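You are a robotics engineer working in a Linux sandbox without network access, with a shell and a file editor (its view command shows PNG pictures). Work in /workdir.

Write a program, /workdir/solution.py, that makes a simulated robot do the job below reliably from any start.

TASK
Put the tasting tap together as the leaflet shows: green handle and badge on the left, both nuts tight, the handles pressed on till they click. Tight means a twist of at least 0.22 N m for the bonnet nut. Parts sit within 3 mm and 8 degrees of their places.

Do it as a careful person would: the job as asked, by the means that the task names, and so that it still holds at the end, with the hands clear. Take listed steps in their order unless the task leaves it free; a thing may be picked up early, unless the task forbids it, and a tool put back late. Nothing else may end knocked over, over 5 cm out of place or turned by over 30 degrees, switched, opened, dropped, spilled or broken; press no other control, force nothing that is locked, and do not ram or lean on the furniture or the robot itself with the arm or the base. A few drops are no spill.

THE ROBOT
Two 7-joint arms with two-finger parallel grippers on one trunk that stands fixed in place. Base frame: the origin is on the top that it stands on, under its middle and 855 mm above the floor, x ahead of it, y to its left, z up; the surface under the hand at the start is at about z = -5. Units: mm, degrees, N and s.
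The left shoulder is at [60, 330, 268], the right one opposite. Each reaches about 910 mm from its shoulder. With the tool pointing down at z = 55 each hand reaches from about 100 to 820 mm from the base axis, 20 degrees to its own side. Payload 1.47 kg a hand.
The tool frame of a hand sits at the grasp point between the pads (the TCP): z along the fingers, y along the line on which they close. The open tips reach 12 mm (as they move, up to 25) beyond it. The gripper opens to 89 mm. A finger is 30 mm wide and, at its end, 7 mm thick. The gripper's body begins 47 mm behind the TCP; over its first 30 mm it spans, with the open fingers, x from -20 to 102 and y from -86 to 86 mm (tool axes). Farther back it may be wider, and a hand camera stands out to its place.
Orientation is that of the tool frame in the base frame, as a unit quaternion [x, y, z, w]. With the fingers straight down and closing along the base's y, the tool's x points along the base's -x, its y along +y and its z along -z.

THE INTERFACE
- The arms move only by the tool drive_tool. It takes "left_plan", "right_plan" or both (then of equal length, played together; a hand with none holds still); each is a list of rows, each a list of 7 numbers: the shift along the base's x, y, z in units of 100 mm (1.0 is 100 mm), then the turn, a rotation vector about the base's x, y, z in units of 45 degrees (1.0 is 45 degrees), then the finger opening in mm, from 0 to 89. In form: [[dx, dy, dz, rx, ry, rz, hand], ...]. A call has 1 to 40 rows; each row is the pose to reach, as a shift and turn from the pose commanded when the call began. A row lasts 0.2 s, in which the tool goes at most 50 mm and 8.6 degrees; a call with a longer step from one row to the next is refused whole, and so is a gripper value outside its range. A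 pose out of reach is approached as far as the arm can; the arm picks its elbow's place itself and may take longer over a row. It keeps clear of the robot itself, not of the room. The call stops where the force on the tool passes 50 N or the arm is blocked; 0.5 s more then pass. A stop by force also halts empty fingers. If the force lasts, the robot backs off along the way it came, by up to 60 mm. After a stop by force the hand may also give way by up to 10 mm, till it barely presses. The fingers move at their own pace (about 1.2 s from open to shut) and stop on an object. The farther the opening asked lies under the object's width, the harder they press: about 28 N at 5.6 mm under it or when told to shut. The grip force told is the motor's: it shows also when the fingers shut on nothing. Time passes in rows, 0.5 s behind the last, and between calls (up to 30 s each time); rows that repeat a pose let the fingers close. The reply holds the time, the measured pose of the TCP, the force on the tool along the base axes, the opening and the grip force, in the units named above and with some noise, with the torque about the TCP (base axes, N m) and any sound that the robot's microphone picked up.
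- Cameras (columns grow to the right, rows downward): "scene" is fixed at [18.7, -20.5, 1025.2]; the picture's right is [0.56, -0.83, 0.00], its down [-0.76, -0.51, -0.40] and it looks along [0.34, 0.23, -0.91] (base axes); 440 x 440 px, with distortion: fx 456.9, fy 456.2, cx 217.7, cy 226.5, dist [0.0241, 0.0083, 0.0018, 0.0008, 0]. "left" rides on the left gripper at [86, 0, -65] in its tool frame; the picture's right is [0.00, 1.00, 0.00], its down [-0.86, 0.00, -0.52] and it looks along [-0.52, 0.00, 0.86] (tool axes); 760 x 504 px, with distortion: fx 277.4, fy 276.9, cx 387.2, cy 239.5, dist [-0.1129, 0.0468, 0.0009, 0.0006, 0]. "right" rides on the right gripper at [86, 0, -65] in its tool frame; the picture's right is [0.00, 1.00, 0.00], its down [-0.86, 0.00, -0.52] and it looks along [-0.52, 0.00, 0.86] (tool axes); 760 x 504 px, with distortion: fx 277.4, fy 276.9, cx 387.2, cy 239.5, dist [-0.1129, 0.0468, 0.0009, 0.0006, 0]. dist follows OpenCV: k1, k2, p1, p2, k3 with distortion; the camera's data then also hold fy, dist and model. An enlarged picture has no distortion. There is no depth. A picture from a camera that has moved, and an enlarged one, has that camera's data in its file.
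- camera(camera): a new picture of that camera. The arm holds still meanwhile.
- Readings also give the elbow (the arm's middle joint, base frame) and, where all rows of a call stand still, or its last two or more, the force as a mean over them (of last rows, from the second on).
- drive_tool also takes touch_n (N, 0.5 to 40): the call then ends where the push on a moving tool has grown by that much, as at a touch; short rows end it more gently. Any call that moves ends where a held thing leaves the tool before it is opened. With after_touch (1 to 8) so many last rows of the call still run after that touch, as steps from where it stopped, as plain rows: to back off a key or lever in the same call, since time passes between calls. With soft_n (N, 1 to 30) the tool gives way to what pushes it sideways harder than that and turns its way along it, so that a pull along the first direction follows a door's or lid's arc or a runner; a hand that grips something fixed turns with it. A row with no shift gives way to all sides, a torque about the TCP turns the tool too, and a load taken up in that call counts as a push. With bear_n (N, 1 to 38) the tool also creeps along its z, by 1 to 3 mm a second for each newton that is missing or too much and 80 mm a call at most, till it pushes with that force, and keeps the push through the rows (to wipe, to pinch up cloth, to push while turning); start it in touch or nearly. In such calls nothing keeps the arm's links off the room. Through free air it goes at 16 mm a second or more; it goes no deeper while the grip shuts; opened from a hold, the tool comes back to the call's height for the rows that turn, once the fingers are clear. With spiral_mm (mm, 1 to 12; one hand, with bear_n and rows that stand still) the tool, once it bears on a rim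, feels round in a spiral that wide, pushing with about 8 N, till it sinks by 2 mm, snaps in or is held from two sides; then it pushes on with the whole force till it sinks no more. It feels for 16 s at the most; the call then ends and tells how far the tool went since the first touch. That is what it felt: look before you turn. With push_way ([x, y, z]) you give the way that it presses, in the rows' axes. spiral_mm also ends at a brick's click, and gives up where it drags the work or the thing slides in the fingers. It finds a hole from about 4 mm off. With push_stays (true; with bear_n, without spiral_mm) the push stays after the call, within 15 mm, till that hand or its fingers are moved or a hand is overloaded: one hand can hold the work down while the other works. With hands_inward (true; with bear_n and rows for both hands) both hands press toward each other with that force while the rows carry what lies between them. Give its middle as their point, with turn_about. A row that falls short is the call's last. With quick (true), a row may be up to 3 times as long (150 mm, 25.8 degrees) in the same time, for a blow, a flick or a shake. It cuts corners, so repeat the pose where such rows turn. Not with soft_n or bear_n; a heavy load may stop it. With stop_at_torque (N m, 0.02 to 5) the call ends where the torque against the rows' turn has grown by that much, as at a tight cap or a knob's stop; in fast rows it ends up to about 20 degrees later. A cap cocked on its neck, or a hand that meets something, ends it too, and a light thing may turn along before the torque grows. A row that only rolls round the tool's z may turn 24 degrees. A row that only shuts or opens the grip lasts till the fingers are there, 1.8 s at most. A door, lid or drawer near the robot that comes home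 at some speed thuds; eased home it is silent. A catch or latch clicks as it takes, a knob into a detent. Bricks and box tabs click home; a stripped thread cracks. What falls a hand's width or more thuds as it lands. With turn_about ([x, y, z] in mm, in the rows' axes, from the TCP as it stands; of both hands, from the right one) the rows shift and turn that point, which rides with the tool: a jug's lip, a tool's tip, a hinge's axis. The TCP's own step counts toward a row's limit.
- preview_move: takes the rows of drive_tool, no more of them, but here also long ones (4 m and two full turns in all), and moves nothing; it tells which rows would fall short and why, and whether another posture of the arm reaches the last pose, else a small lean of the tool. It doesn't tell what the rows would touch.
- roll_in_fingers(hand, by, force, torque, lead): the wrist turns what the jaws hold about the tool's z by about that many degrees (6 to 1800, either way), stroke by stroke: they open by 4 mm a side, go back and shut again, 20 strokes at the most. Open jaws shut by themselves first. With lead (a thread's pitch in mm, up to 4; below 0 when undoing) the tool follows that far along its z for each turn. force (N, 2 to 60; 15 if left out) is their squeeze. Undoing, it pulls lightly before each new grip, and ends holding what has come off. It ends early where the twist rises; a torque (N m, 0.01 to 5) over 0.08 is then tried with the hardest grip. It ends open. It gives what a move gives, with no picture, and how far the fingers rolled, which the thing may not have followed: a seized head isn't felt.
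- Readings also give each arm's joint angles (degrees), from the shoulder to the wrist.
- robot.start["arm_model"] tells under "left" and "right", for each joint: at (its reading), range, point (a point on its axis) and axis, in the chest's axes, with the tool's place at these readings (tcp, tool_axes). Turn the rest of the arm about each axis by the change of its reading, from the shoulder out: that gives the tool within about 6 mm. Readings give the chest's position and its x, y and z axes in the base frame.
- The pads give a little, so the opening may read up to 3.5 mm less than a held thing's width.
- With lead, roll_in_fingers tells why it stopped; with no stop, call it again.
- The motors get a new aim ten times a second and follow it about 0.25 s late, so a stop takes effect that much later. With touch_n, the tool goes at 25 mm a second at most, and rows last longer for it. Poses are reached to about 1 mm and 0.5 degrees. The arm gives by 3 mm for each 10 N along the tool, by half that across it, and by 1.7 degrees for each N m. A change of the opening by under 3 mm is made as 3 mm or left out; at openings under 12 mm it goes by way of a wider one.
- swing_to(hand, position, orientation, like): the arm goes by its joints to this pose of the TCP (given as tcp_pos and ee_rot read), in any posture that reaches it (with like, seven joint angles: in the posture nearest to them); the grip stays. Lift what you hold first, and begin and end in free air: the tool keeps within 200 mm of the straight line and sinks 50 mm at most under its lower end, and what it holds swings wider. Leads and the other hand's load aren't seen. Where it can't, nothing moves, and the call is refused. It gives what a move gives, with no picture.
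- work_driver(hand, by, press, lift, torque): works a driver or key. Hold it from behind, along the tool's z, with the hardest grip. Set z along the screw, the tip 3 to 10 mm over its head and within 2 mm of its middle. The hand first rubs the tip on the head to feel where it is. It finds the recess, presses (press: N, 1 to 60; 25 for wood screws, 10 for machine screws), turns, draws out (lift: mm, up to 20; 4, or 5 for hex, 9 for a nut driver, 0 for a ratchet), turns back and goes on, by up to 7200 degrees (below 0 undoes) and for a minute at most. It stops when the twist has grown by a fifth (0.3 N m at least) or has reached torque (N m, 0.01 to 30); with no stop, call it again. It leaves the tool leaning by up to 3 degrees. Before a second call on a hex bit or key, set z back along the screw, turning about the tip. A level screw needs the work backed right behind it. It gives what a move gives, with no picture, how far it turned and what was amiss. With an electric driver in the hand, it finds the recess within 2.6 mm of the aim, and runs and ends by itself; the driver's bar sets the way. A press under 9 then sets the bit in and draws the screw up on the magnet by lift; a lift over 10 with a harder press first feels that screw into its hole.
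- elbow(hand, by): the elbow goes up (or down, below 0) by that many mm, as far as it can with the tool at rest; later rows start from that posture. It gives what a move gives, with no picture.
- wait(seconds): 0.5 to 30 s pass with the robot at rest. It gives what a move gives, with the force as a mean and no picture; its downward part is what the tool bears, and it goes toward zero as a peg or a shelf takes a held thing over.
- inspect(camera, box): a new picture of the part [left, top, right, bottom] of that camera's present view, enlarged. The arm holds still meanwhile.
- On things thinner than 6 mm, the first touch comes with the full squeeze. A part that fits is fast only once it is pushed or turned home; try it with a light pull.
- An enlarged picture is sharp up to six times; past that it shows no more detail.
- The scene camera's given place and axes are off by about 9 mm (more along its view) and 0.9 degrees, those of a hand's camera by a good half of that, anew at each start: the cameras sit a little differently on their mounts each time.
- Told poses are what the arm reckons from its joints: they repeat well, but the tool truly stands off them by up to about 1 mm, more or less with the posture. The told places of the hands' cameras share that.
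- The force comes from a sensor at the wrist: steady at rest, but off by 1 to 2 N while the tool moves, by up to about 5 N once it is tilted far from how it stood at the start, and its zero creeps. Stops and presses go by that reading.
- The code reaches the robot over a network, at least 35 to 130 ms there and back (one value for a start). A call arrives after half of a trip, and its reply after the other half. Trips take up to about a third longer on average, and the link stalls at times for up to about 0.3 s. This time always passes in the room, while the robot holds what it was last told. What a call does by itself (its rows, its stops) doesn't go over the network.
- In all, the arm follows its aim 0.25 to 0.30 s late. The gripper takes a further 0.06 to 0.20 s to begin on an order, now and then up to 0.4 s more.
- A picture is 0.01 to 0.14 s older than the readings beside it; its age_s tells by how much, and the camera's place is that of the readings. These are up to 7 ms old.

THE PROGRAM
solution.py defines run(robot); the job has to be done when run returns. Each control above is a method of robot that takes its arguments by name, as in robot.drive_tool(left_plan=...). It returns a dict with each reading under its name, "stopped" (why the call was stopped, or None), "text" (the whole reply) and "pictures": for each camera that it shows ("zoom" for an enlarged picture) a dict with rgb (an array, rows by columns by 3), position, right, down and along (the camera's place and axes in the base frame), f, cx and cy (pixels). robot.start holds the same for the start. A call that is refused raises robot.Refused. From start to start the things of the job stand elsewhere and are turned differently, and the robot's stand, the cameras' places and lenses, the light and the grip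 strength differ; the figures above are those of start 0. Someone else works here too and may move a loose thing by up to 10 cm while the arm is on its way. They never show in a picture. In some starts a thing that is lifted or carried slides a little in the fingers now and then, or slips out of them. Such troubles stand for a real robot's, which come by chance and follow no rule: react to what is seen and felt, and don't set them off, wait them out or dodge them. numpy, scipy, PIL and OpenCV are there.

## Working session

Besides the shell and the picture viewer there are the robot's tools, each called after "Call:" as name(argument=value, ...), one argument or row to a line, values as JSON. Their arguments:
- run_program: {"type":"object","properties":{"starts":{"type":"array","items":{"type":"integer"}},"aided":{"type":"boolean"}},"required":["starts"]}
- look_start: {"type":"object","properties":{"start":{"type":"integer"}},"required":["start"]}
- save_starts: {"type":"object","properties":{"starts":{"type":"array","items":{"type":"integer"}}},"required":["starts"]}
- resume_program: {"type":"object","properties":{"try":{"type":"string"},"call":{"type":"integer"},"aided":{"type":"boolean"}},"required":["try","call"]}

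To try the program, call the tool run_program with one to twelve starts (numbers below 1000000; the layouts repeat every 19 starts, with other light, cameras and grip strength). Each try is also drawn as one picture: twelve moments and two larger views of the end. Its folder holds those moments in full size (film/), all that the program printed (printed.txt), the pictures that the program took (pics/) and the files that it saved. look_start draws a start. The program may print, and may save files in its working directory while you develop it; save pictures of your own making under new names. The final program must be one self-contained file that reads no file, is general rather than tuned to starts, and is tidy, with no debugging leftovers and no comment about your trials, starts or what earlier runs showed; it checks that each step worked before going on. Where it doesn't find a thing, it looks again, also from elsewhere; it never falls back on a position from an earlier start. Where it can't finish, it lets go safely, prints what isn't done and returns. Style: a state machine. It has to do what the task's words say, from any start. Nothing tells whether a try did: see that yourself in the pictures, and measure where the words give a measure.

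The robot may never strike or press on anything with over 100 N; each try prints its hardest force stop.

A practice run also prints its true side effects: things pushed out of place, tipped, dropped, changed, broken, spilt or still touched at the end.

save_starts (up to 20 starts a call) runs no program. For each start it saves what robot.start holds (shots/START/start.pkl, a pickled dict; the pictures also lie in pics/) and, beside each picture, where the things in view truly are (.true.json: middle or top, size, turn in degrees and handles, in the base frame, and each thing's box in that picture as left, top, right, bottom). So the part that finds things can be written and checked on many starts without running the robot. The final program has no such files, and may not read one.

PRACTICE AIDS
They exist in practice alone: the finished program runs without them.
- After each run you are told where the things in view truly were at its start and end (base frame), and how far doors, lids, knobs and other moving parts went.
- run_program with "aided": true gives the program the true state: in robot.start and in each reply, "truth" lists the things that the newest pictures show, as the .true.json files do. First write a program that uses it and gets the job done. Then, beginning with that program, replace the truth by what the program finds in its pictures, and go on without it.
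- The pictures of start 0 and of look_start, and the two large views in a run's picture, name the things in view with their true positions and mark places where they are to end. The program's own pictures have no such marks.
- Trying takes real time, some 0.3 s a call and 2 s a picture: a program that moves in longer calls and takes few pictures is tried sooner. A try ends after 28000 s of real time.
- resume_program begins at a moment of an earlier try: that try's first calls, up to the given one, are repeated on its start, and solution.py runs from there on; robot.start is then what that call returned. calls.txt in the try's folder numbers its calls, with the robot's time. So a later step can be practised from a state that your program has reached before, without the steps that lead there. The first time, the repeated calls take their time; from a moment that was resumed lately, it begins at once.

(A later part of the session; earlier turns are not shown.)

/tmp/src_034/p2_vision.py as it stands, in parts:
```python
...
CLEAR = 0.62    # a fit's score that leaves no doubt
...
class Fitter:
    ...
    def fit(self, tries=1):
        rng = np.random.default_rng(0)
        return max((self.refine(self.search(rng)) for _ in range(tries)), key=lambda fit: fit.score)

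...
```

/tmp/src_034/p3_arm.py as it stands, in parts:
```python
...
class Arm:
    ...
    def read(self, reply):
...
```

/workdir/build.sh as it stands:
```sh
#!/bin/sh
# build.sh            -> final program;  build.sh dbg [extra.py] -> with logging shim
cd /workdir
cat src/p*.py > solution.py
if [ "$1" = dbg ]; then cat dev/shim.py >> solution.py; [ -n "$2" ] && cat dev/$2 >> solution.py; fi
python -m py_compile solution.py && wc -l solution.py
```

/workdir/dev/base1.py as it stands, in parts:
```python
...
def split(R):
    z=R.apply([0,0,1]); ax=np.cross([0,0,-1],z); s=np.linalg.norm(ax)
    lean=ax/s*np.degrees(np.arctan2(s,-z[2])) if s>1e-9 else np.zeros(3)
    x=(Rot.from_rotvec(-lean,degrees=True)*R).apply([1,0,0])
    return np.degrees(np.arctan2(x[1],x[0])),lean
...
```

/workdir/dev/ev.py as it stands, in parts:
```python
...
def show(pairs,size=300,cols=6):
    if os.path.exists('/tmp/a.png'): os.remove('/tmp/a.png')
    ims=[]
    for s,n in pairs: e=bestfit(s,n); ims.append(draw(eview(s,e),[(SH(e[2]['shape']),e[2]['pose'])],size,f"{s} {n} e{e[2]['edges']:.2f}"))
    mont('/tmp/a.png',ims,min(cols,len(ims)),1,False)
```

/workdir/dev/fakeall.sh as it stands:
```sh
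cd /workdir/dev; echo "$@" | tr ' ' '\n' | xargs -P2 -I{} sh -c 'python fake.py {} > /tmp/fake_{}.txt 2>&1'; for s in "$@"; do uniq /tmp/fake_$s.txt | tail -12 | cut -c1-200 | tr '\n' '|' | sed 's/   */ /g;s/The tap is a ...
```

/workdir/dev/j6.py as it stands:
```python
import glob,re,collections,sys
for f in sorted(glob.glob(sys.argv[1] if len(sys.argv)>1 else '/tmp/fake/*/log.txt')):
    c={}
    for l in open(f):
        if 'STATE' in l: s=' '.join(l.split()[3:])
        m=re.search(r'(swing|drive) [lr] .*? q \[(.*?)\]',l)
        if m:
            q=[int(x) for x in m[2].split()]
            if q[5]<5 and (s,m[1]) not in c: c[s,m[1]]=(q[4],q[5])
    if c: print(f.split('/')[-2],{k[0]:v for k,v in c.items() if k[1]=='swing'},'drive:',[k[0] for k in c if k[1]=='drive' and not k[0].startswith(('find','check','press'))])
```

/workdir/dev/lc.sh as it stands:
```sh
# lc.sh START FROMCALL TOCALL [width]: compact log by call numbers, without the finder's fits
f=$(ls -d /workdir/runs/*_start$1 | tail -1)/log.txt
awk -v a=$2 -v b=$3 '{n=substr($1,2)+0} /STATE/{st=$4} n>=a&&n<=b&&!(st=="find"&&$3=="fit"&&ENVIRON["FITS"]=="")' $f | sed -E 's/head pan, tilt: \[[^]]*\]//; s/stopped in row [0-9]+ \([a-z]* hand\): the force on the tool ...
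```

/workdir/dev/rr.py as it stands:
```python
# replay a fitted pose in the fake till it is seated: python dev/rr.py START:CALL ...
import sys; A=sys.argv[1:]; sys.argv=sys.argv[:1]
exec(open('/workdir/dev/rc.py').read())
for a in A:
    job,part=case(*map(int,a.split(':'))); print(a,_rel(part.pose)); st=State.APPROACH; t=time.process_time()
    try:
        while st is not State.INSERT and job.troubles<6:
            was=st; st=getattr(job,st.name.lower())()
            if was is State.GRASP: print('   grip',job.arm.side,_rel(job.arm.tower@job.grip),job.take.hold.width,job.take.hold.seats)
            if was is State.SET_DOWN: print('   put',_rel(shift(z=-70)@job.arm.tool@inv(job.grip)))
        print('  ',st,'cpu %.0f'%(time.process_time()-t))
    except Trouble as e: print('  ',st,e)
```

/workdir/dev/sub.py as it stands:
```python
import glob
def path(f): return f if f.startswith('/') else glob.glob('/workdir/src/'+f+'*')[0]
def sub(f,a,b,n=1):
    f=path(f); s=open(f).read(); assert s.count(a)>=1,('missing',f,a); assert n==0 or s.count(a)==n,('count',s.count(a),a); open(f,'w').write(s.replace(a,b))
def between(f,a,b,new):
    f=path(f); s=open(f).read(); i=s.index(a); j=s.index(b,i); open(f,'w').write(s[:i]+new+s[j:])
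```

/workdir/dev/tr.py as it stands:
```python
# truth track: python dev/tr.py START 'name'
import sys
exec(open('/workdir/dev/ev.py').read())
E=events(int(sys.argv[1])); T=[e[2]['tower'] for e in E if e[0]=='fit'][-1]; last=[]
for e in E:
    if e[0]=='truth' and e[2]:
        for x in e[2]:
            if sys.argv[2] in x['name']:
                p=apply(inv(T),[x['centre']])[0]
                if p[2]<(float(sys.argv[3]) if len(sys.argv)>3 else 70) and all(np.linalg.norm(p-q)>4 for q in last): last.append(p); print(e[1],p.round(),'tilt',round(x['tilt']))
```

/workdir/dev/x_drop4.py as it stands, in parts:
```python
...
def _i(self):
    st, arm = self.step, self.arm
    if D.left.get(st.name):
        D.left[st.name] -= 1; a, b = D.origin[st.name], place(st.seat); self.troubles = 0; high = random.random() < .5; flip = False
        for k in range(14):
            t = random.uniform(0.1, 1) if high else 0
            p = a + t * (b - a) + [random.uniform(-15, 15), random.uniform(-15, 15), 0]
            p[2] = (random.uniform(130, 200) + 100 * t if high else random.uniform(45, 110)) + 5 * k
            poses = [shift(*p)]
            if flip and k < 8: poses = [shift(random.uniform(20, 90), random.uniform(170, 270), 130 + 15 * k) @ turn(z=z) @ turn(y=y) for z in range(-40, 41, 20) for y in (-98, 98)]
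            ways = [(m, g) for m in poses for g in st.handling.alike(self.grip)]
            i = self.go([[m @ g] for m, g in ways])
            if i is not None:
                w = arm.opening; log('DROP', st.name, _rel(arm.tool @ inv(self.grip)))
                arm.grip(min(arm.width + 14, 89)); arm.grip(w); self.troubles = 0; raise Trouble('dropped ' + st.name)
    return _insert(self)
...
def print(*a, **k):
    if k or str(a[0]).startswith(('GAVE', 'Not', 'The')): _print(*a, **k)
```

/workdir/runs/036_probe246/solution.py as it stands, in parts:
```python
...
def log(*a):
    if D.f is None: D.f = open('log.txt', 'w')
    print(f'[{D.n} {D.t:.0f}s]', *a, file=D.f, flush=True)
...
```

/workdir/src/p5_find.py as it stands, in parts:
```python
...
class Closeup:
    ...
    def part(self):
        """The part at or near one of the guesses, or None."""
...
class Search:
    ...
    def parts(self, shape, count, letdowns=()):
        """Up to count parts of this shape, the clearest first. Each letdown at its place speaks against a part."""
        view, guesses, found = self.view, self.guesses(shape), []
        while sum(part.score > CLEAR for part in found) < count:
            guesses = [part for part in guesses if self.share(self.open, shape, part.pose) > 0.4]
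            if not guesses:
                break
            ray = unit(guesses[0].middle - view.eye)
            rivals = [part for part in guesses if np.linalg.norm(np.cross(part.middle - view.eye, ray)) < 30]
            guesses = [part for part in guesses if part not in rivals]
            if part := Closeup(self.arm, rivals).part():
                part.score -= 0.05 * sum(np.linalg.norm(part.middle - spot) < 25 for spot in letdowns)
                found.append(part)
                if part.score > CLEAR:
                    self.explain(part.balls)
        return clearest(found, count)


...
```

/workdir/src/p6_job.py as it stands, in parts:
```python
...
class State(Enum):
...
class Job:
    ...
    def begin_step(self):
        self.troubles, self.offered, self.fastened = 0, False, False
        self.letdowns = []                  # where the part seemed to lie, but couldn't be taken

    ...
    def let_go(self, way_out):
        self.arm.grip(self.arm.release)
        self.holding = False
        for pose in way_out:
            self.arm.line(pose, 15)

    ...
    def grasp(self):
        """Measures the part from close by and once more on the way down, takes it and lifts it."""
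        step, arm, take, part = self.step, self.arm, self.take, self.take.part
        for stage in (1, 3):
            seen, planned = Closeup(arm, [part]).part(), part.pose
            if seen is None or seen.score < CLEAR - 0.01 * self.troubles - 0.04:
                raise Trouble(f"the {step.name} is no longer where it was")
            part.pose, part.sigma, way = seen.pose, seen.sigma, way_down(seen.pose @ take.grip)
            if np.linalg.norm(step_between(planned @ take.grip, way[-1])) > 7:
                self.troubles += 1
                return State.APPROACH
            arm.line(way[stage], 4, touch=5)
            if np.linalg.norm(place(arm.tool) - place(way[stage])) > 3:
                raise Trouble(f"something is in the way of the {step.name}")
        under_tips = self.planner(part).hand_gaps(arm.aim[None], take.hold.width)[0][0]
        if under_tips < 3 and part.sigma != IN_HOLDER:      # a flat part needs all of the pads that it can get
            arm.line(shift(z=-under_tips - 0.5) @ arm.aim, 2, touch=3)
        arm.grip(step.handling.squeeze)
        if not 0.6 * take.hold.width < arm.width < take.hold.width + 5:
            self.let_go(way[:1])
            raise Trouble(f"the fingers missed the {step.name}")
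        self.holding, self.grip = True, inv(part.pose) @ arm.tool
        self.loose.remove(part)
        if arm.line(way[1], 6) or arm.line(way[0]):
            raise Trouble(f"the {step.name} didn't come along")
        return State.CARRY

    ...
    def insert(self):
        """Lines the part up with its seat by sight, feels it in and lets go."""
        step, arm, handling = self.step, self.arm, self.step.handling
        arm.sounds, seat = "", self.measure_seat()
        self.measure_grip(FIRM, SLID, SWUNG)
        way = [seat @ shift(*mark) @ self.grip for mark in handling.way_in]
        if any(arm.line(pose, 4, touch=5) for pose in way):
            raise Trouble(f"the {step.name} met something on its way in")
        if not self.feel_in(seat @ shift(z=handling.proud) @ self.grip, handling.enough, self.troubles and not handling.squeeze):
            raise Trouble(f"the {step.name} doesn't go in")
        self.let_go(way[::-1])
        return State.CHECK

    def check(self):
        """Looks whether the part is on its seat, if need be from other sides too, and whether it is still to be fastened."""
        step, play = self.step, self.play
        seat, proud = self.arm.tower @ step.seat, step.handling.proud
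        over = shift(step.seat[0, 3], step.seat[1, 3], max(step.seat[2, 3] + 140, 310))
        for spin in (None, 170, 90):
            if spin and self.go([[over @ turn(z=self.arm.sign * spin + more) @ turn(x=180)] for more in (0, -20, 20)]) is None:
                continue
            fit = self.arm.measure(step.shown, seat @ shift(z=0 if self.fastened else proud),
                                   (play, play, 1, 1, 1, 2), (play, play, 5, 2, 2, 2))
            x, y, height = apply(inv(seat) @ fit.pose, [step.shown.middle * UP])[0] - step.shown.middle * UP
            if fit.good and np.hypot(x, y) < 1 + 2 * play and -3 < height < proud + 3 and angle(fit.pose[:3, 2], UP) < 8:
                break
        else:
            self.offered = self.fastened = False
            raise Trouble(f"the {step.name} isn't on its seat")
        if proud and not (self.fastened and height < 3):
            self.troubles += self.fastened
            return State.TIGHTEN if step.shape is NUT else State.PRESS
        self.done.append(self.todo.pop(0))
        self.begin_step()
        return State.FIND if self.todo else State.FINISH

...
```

```bash
cd /workdir && grep -n "Search" dev/fake.py dev/shim.py dev/mc.py dev/rr.py | cut -c1-220; grep -n "^CLEAR" src/*.py
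```

```text
dev/fake.py:65:Search.__init__=lambda s,arm,view,before,known:setattr(s,'arm',arm)
dev/fake.py:66:Search.parts=lambda s,shape,count:[Part(shape,p[1],RESTING,1.) for p in R.P if p[0] is shape and (inv(R.T)@p[1])[1,3]*s.arm.sign>80 and p[1][2,3]<100]
dev/mc.py:22:    Search.parts=lambda s,shape,count:[Part(shape,p[1],RESTING,1.) for p in R.P if p[0] is shape and (inv(R.T)@p[1])[1,3]*s.arm.sign>-30 and p[1][2,3]<100]
src/p2_vision.py:5:CLEAR = 0.62    # a fit's score that leaves no doubt
```

```bash
cd /workdir && sed -i 's/lambda s,shape,count:/lambda s,shape,count,l=():/' dev/fake.py dev/mc.py && python - <<'E'
exec(open('dev/sub.py').read())
sub('p5',"part.score -= 0.05 * sum(np.linalg.norm(part.middle - spot) < 25 for spot in letdowns)","part.score -= 0.06 * min(sum(np.linalg.norm(part.middle - spot) < 25 for spot in letdowns), 3)")
sub('p6',"""        for stage in (1, 3):
""","""        for stage, least_score in ((1, CLEAR - 0.04 - 0.01 * self.troubles), (3, 0)):
""")
sub('p6',"seen.score < CLEAR - 0.01 * self.troubles - 0.04:","seen.score < least_score:")
E
./build.sh && sh dev/fakeall.sh 7 8 9 10 | cut -c1-300 && python dev/j6.py '/tmp/fake/[789]/log.txt' && python dev/j6.py '/tmp/fake/10/log.txt'; for s in 7 8 9 10; do echo $s $(grep -c "STATE set_down" /tmp/fake/$s/log.txt); grep -B2 -E "STATE insert .* handle" /tmp/fake/$s/log.txt | grep -E "drive" | cut -c1-110; done
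```

```text
1850 solution.py
7: HIDDEN insert green handle NUT 0.0|OK| robot 696 s, cpu 37 s, calls 442|
8: OK| robot 686 s, cpu 43 s, calls 439|
9: OK| robot 773 s, cpu 100 s, calls 486|
10: OK| robot 692 s, cpu 41 s, calls 441|
7 0
[376 619s]     drive r (-26.6,44.7,337.8 tilt 72.0@-75 x@-75) q [ 35  11  20 110  85  54  66] F [0 0 0] w 26.5
[420 667s]     drive r (-23.4,-68.9,339.1 tilt 72.0@-60 x@120) q [  37    9    0  111   73   84 -119] F [0 0 0
8 0
[375 613s]     drive r (-44.6,61.8,326.1 tilt 86.0@165 x@-15) q [ 29  33  67 109 -99 123 128] F [0 0 0] w 26.5
[418 661s]     drive r (-20.3,-74.3,327.7 tilt 58.0@-60 x@120) q [  15  -11    0  125   57   85 -116] F [0 0 0
9 2
[397 657s]     drive r (-41.2,38.1,305.2 tilt 72.0@-120 x@-120) q [ 124  -63  -59  157 -129   49  -88] F [0 0 
[465 747s]     drive r (-19.7,-75.4,330.2 tilt 58.0@-60 x@120) q [  17  -26    0  139   58   83 -112] F [0 0 0
10 0
[375 608s]     drive r (-46.8,57.5,292.2 tilt 86.0@-180 x@180) q [  25   31   68  118 -109  106  -52] F [0 0 0
[419 663s]     drive r (-21.6,-72.0,292.2 tilt 86.0@-60 x@120) q [  16   11    0  122   78   97 -134] F [0 0 0
```

```bash
cd /workdir && ./build.sh && timeout 570 sh dev/fakeall.sh 0 1 2 3 4 5 6 11 12 13 14 15 16 17 18 | cut -c1-200; python dev/j6.py
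```

```text
1850 solution.py
0: OK| robot 664 s, cpu 39 s, calls 434|
1: HIDDEN insert green handle NUT 0.0|OK| robot 687 s, cpu 41 s, calls 435|
2: HIDDEN insert green handle NUT 0.21|OK| robot 707 s, cpu 49 s, calls 447|
3: OK| robot 668 s, cpu 39 s, calls 431|
4: OK| robot 664 s, cpu 39 s, calls 427|
5: HIDDEN insert green handle NUT 0.0|OK| robot 683 s, cpu 40 s, calls 437|
6: OK| robot 668 s, cpu 44 s, calls 432|
11: OK| robot 670 s, cpu 40 s, calls 430|
12: OK| robot 673 s, cpu 42 s, calls 431|
13: OK| robot 654 s, cpu 43 s, calls 424|
14: OK| robot 658 s, cpu 42 s, calls 425|
15: HIDDEN insert white handle NUT 0.0|OK| robot 745 s, cpu 102 s, calls 471|
16: OK| robot 671 s, cpu 39 s, calls 432|
17: OK| robot 673 s, cpu 42 s, calls 431|
18: OK| robot 675 s, cpu 41 s, calls 437|
1 {} drive: ['grasp green handle']
18 {} drive: ['grasp drip grid']
3 {} drive: ['grasp drip grid']
4 {} drive: ['grasp drip grid']
5 {} drive: ['grasp green handle']
```

```bash
cd /workdir && mv runs/036_start246 runs/036_probe246 && mv runs/035_start143 runs/035_probe143 && sh dev/lc.sh 246 1428 1500 170 | grep -vE "seen HANDLE|cpu" | grep -E "fit|TROUBLE|check|insert|carry|stopped|find|TOUCH" | head -50; python dev/tr.py 246 badge 400 | tail -8
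```

```text
[1429] fit BADGE_white (-95.6,-107.0,73.8 t88.0@-119 x@179) [0.2 0.2 -1.1] e0.88 c0.77 s0.86
[1429] fit BADGE_white (-95.6,-107.0,73.8 t87.8@-119 x@-179) [0.3 0.2 -1.2] e0.88 c0.77 s0.87
[1432] swing r (41.3,-223.4,622.4 t100.6@-146 x@169) w 8.4 dq 135 heard: thud | stopped (right hand): the held thing left the tool
[1432] TROUBLE set_down white badge Trouble('the right arm stopped on its way (stopped (right hand): the held thing left the tool)')
[1432] carry white badge
[1434] fit BADGE_white (81.2,-193.0,644.6 t139.6@-135 x@24) [0.7 -0.1 -0.9] e0.17 c0.93 s0.16
[1434] fit BADGE_white (90.0,-191.5,622.4 t114.2@-142 x@17) [9.5 1.4 -23.1] e0.00 c0.00 s-0.30
[1434] TROUBLE carry white badge Trouble("the white badge isn't seen in the fingers")
[1435] check white badge
[1437] fit BADGE_white (60.0,-27.0,190.0 t0.0@111 x@0) [0. 0. 0.] e0.00 c0.00 s-0.30
[1437] fit BADGE_white (60.0,-27.0,190.0 t0.0@111 x@0) [0. 0. 0.] e0.00 c0.00 s-0.30
[1442] fit BADGE_white (65.4,-30.3,190.5 t0.4@-12 x@1) [5.4 -3.3 0.5] e0.26 c0.70 s0.21
[1442] fit BADGE_white (69.7,-24.6,201.8 t2.0@178 x@1) [9.7 2.4 11.8] e0.26 c0.95 s0.16
[1445] fit BADGE_white (60.4,-24.3,192.0 t0.8@179 x@-1) [0.4 2.7 2.] e0.51 c0.99 s0.47
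[1445] fit BADGE_white (57.3,-24.5,192.6 t2.2@-0 x@-0) [-2.7 2.5 2.6] e0.58 c0.98 s0.56
[1445] find green handle
[1465] carry green handle
[1467] fit HANDLE_green (33.8,-348.8,74.7 t85.2@30 x@31) [0.2 0.1 -1.7] e0.71 c0.92 s0.70
[1467] fit HANDLE_green (33.8,-348.9,74.8 t85.5@30 x@30) [0.2 0.1 -1.6] e0.71 c0.91 s0.70
[1471] insert green handle
[1473] fit NUT (-29.1,58.1,181.9 t0.0@111 x@0) [0.9 0.6 -0.1] e0.25 c0.95 s0.24
[1474] fit HANDLE_green (-29.7,57.3,252.6 t0.3@155 x@-0) [0.3 -0.6 -0.1] e0.83 c0.94 s0.82
[1474] fit HANDLE_green (-29.6,57.2,252.6 t0.4@142 x@-0) [0.3 -0.7 -0.1] e0.84 c0.95 s0.83
[1474] fit HANDLE_green (-29.6,57.1,252.6 t0.6@126 x@0) [0.3 -0.8 -0.1] e0.82 c0.93 s0.82
[1478] check green handle
[1480] fit HANDLE_green (-28.8,57.8,218.7 t0.3@-89 x@-0) [1.2 0.3 0.7] e0.84 c1.00 s0.82
[1480] fit HANDLE_green (-28.8,57.9,218.7 t0.3@-88 x@-0) [1.2 0.4 0.7] e0.84 c1.00 s0.82
[1485] drive r (-29.3,57.8,326.2 t0.0@91 x@-60) w 0.0 T TOUCH
[1491] check green handle
[1493] fit HANDLE_green (-28.8,56.8,216.3 t0.1@143 x@-0) [1.2 -0.7 -0.7] e0.83 c0.98 s0.82
[1493] fit HANDLE_green (-28.8,56.9,216.2 t0.2@141 x@-0) [1.2 -0.6 -0.8] e0.83 c0.98 s0.82
[1493] find white handle
1300 [  30. -263.   75.] tilt 90
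1320 [338.  30.  -2.] tilt 90
1340 [  90. -171.  102.] tilt 0
1352 [ 126. -231.    4.] tilt 90
1386 [ 124. -230.   75.] tilt 90
1395 [-115. -133.    4.] tilt 90
1429 [-112. -134.   74.] tilt 90
1434 [ 245. -165.   -5.] tilt 90
```

```bash
cd /workdir; grep -n -A16 "^class Fit\b\|^class Fit:" src/p2_vision.py | head -30; grep -m2 " fit " runs/034_start246/log.txt; python - <<'E'
import glob,re,collections,numpy as np
D=collections.defaultdict(list)
for f in sorted(glob.glob('runs/03[0234]_start*/log.txt')+glob.glob('runs/02[468]_start*/log.txt')):
    prev=None; cur=None; views={}
    for l in open(f):
        m=re.match(r'\[(\d+) \d+s\] STATE (\w+) (.*)',l)
        if m:
            if cur=='check' and views:
                kind='after '+('recover' if prev=='recover' else 'work')
                for k,(n,v) in enumerate(views.items()): D[shape,kind,m[2]!='recover' and k==len(views)-1].append((v,f[5:8]+'/'+f.split('start')[1][:-8]+':'+n))
            prev,cur,views=cur,m[2],{}
        elif cur=='check' and ' fit ' in l:
            shape=l.split()[3]; n=l[1:].split()[0]; s=float(l.split()[-1][1:]); views[n]=s
for k in sorted(D):
    v=sorted(D[k])
    print(k,len(v),'lowest' if k[2] else 'highest',v[:4] if k[2] else v[-4:])
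E
```

```text
81:class Fit:
82-    pose: np.ndarray
83-    edges: float        # share of the outline that the picture bears out
84-    colour: float       # share of the core that has the right colour
85-    stray: float        # distance from the guess, in sigmas
86-    points: int = 1     # how much of the outline is in view
87-    cover: float = 0.0  # share of the picture's right colour that lies within the outline
88-
89-    @property
90-    def score(self):
91-        return self.edges - 0.3 * (1 - self.colour) ** 2 - 0.008 * self.stray ** 2
92-
93-    @property
94-    def good(self):
95-        return self.score > 0.45 and (self.colour > 0.35 or self.edges > 0.75)
96-
97-
[17 24s]   fit COLLARS (-27.7,2.6,171.3 tilt 0.4@-100 x@-1) moved [ 2.3  2.6 -4.7] e0.79 c1.00 s0.78
[20 31s]   fit COLLARS (-28.4,-1.8,175.8 tilt 0.7@26 x@0) moved [ 1.6 -1.8 -0.2] e0.74 c0.84 s0.72
('BADGE_green', 'after recover', False) 73 highest [(0.16, '030/221:623'), (0.22, '030/228:461'), (0.23, '030/228:547'), (0.23, '034/246:1269')]
('BADGE_green', 'after work', True) 43 lowest [(0.58, '024/75:356'), (0.65, '026/112:345'), (0.65, '032/136:482'), (0.67, '032/137:396')]
('BADGE_white', 'after recover', False) 76 highest [(0.4, '030/228:883'), (0.42, '034/246:1352'), (0.45, '034/242:1626'), (0.53, '034/242:1566')]
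('BADGE_white', 'after recover', True) 3 lowest [(0.52, '028/203:929'), (0.54, '034/242:1686'), (0.56, '034/246:1445')]
('BADGE_white', 'after work', False) 1 highest [(0.54, '032/137:430')]
('BADGE_white', 'after work', True) 39 lowest [(0.47, '026/114:400'), (0.5, '033/216:397'), (0.6, '033/147:384'), (0.62, '026/103:410')]
('GRID', 'after recover', False) 85 highest [(0.26, '028/218:110'), (0.29, '034/240:108'), (0.33, '030/228:110'), (0.34, '030/221:107')]
('GRID', 'after work', True) 53 lowest [(0.67, '030/237:152'), (0.68, '028/218:279'), (0.68, '032/142:131'), (0.68, '033/145:123')]
('HANDLE_green', 'after recover', False) 32 highest [(0.04, '028/203:965'), (0.06, '028/203:1066'), (0.06, '028/213:1529'), (0.28, '028/209:1193')]
('HANDLE_green', 'after work', True) 94 lowest [(0.64, '032/148:461'), (0.67, '032/136:553'), (0.73, '026/100:460'), (0.74, '026/112:410')]
('HANDLE_white', 'after recover', False) 39 highest [(0.75, '028/203:1434'), (0.75, '028/213:1911'), (0.77, '028/203:1316'), (0.79, '028/203:1437')]
('HANDLE_white', 'after work', True) 82 lowest [(0.61, '034/244:1540'), (0.62, '032/148:505'), (0.64, '034/241:2351'), (0.68, '026/116:497')]
('NUT', 'after recover', False) 21 highest [(0.15, '034/242:1131'), (0.15, '034/246:1186'), (0.18, '034/244:1035'), (0.2, '034/244:1041')]
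('NUT', 'after work', True) 173 lowest [(0.65, '030/221:533'), (0.7, '026/116:328'), (0.7, '033/150:335'), (0.71, '026/106:308')]
('RING', 'after recover', False) 54 highest [(0.21, '034/246:368'), (0.24, '034/246:521'), (0.32, '034/246:518'), (0.42, '034/246:515')]
('RING', 'after recover', True) 1 lowest [(0.83, '032/134:228')]
('RING', 'after work', True) 98 lowest [(0.7, '026/116:226'), (0.71, '033/145:222'), (0.72, '026/108:223'), (0.73, '026/105:225')]
('STEM', 'after recover', False) 75 highest [(0.41, '034/247:535'), (0.44, '034/241:205'), (0.44, '034/244:189'), (0.52, '034/240:202')]
('STEM', 'after work', False) 2 highest [(0.73, '030/232:446'), (0.85, '030/221:390')]
('STEM', 'after work', True) 103 lowest [(0.78, '032/137:164'), (0.79, '032/137:131'), (0.8, '030/237:186'), (0.8, '034/240:246')]
```

```bash
cd /workdir && python - <<'E'
exec(open('dev/ev.py').read())
show([('028_start203',929),(242,1686),(246,1445),(242,1566),('028_start203',1434),('026_start114',400),('033_start216',397),('033_start147',384),('032_start137',430),('024_start75',356)],size=260,cols=5)
E
```

```text
(no output)
```

View /tmp/a.png

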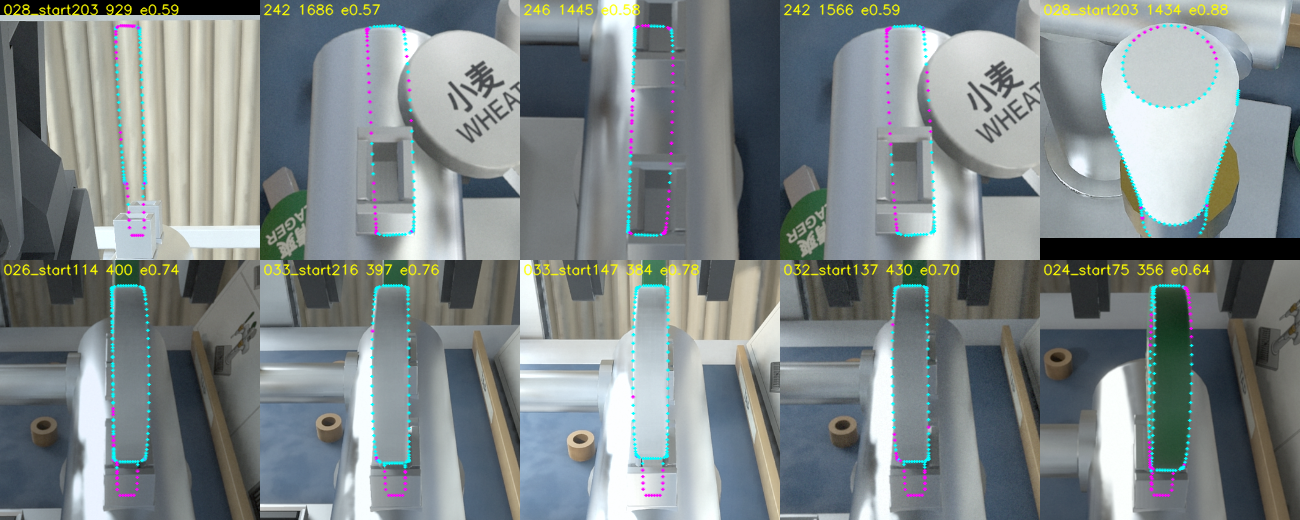

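```bash
cd /workdir && python - <<'E'
exec(open('dev/sub.py').read())
sub('p6',"""        self.troubles, self.offered, self.fastened = 0, False, False
""","""        self.troubles = 0
        self.offered = self.placed = self.fastened = False      # taken towards its seat, felt going in, made fast
""")
sub('p6',"""        self.let_go(way[::-1])
        return State.CHECK""","""        self.placed = True
        self.let_go(way[::-1])
        return State.CHECK""")
sub('p6',"""            if fit.good and np.hypot(x, y) < 1 + 2 * play and""","""            seen = fit.good and (self.placed or fit.score > CLEAR)
            if seen and np.hypot(x, y) < 1 + 2 * play and""")
sub('p6',"""            self.offered = self.fastened = False
""","""            self.offered = self.placed = self.fastened = False
""")
E
./build.sh && sh dev/fakeall.sh 3 8 && ./build.sh dbg && rm -rf /tmp/src_037 && cp -r src /tmp/src_037; python -c "print([(n,n%19) for n in list(range(152,158))+list(range(160,178))+[127,128,130,131,197]])"
```

```text
1853 solution.py
3: OK| robot 668 s, cpu 37 s, calls 431|
8: OK| robot 686 s, cpu 43 s, calls 439|
1934 solution.py
[(152, 0), (153, 1), (154, 2), (155, 3), (156, 4), (157, 5), (160, 8), (161, 9), (162, 10), (163, 11), (164, 12), (165, 13), (166, 14), (167, 15), (168, 16), (169, 17), (170, 18), (171, 0), (172, 1), (173, 2), (174, 3), (175, 4), (176, 5), (177, 6), (127, 13), (128, 14), (130, 16), (131, 17), (197, 7)]
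```

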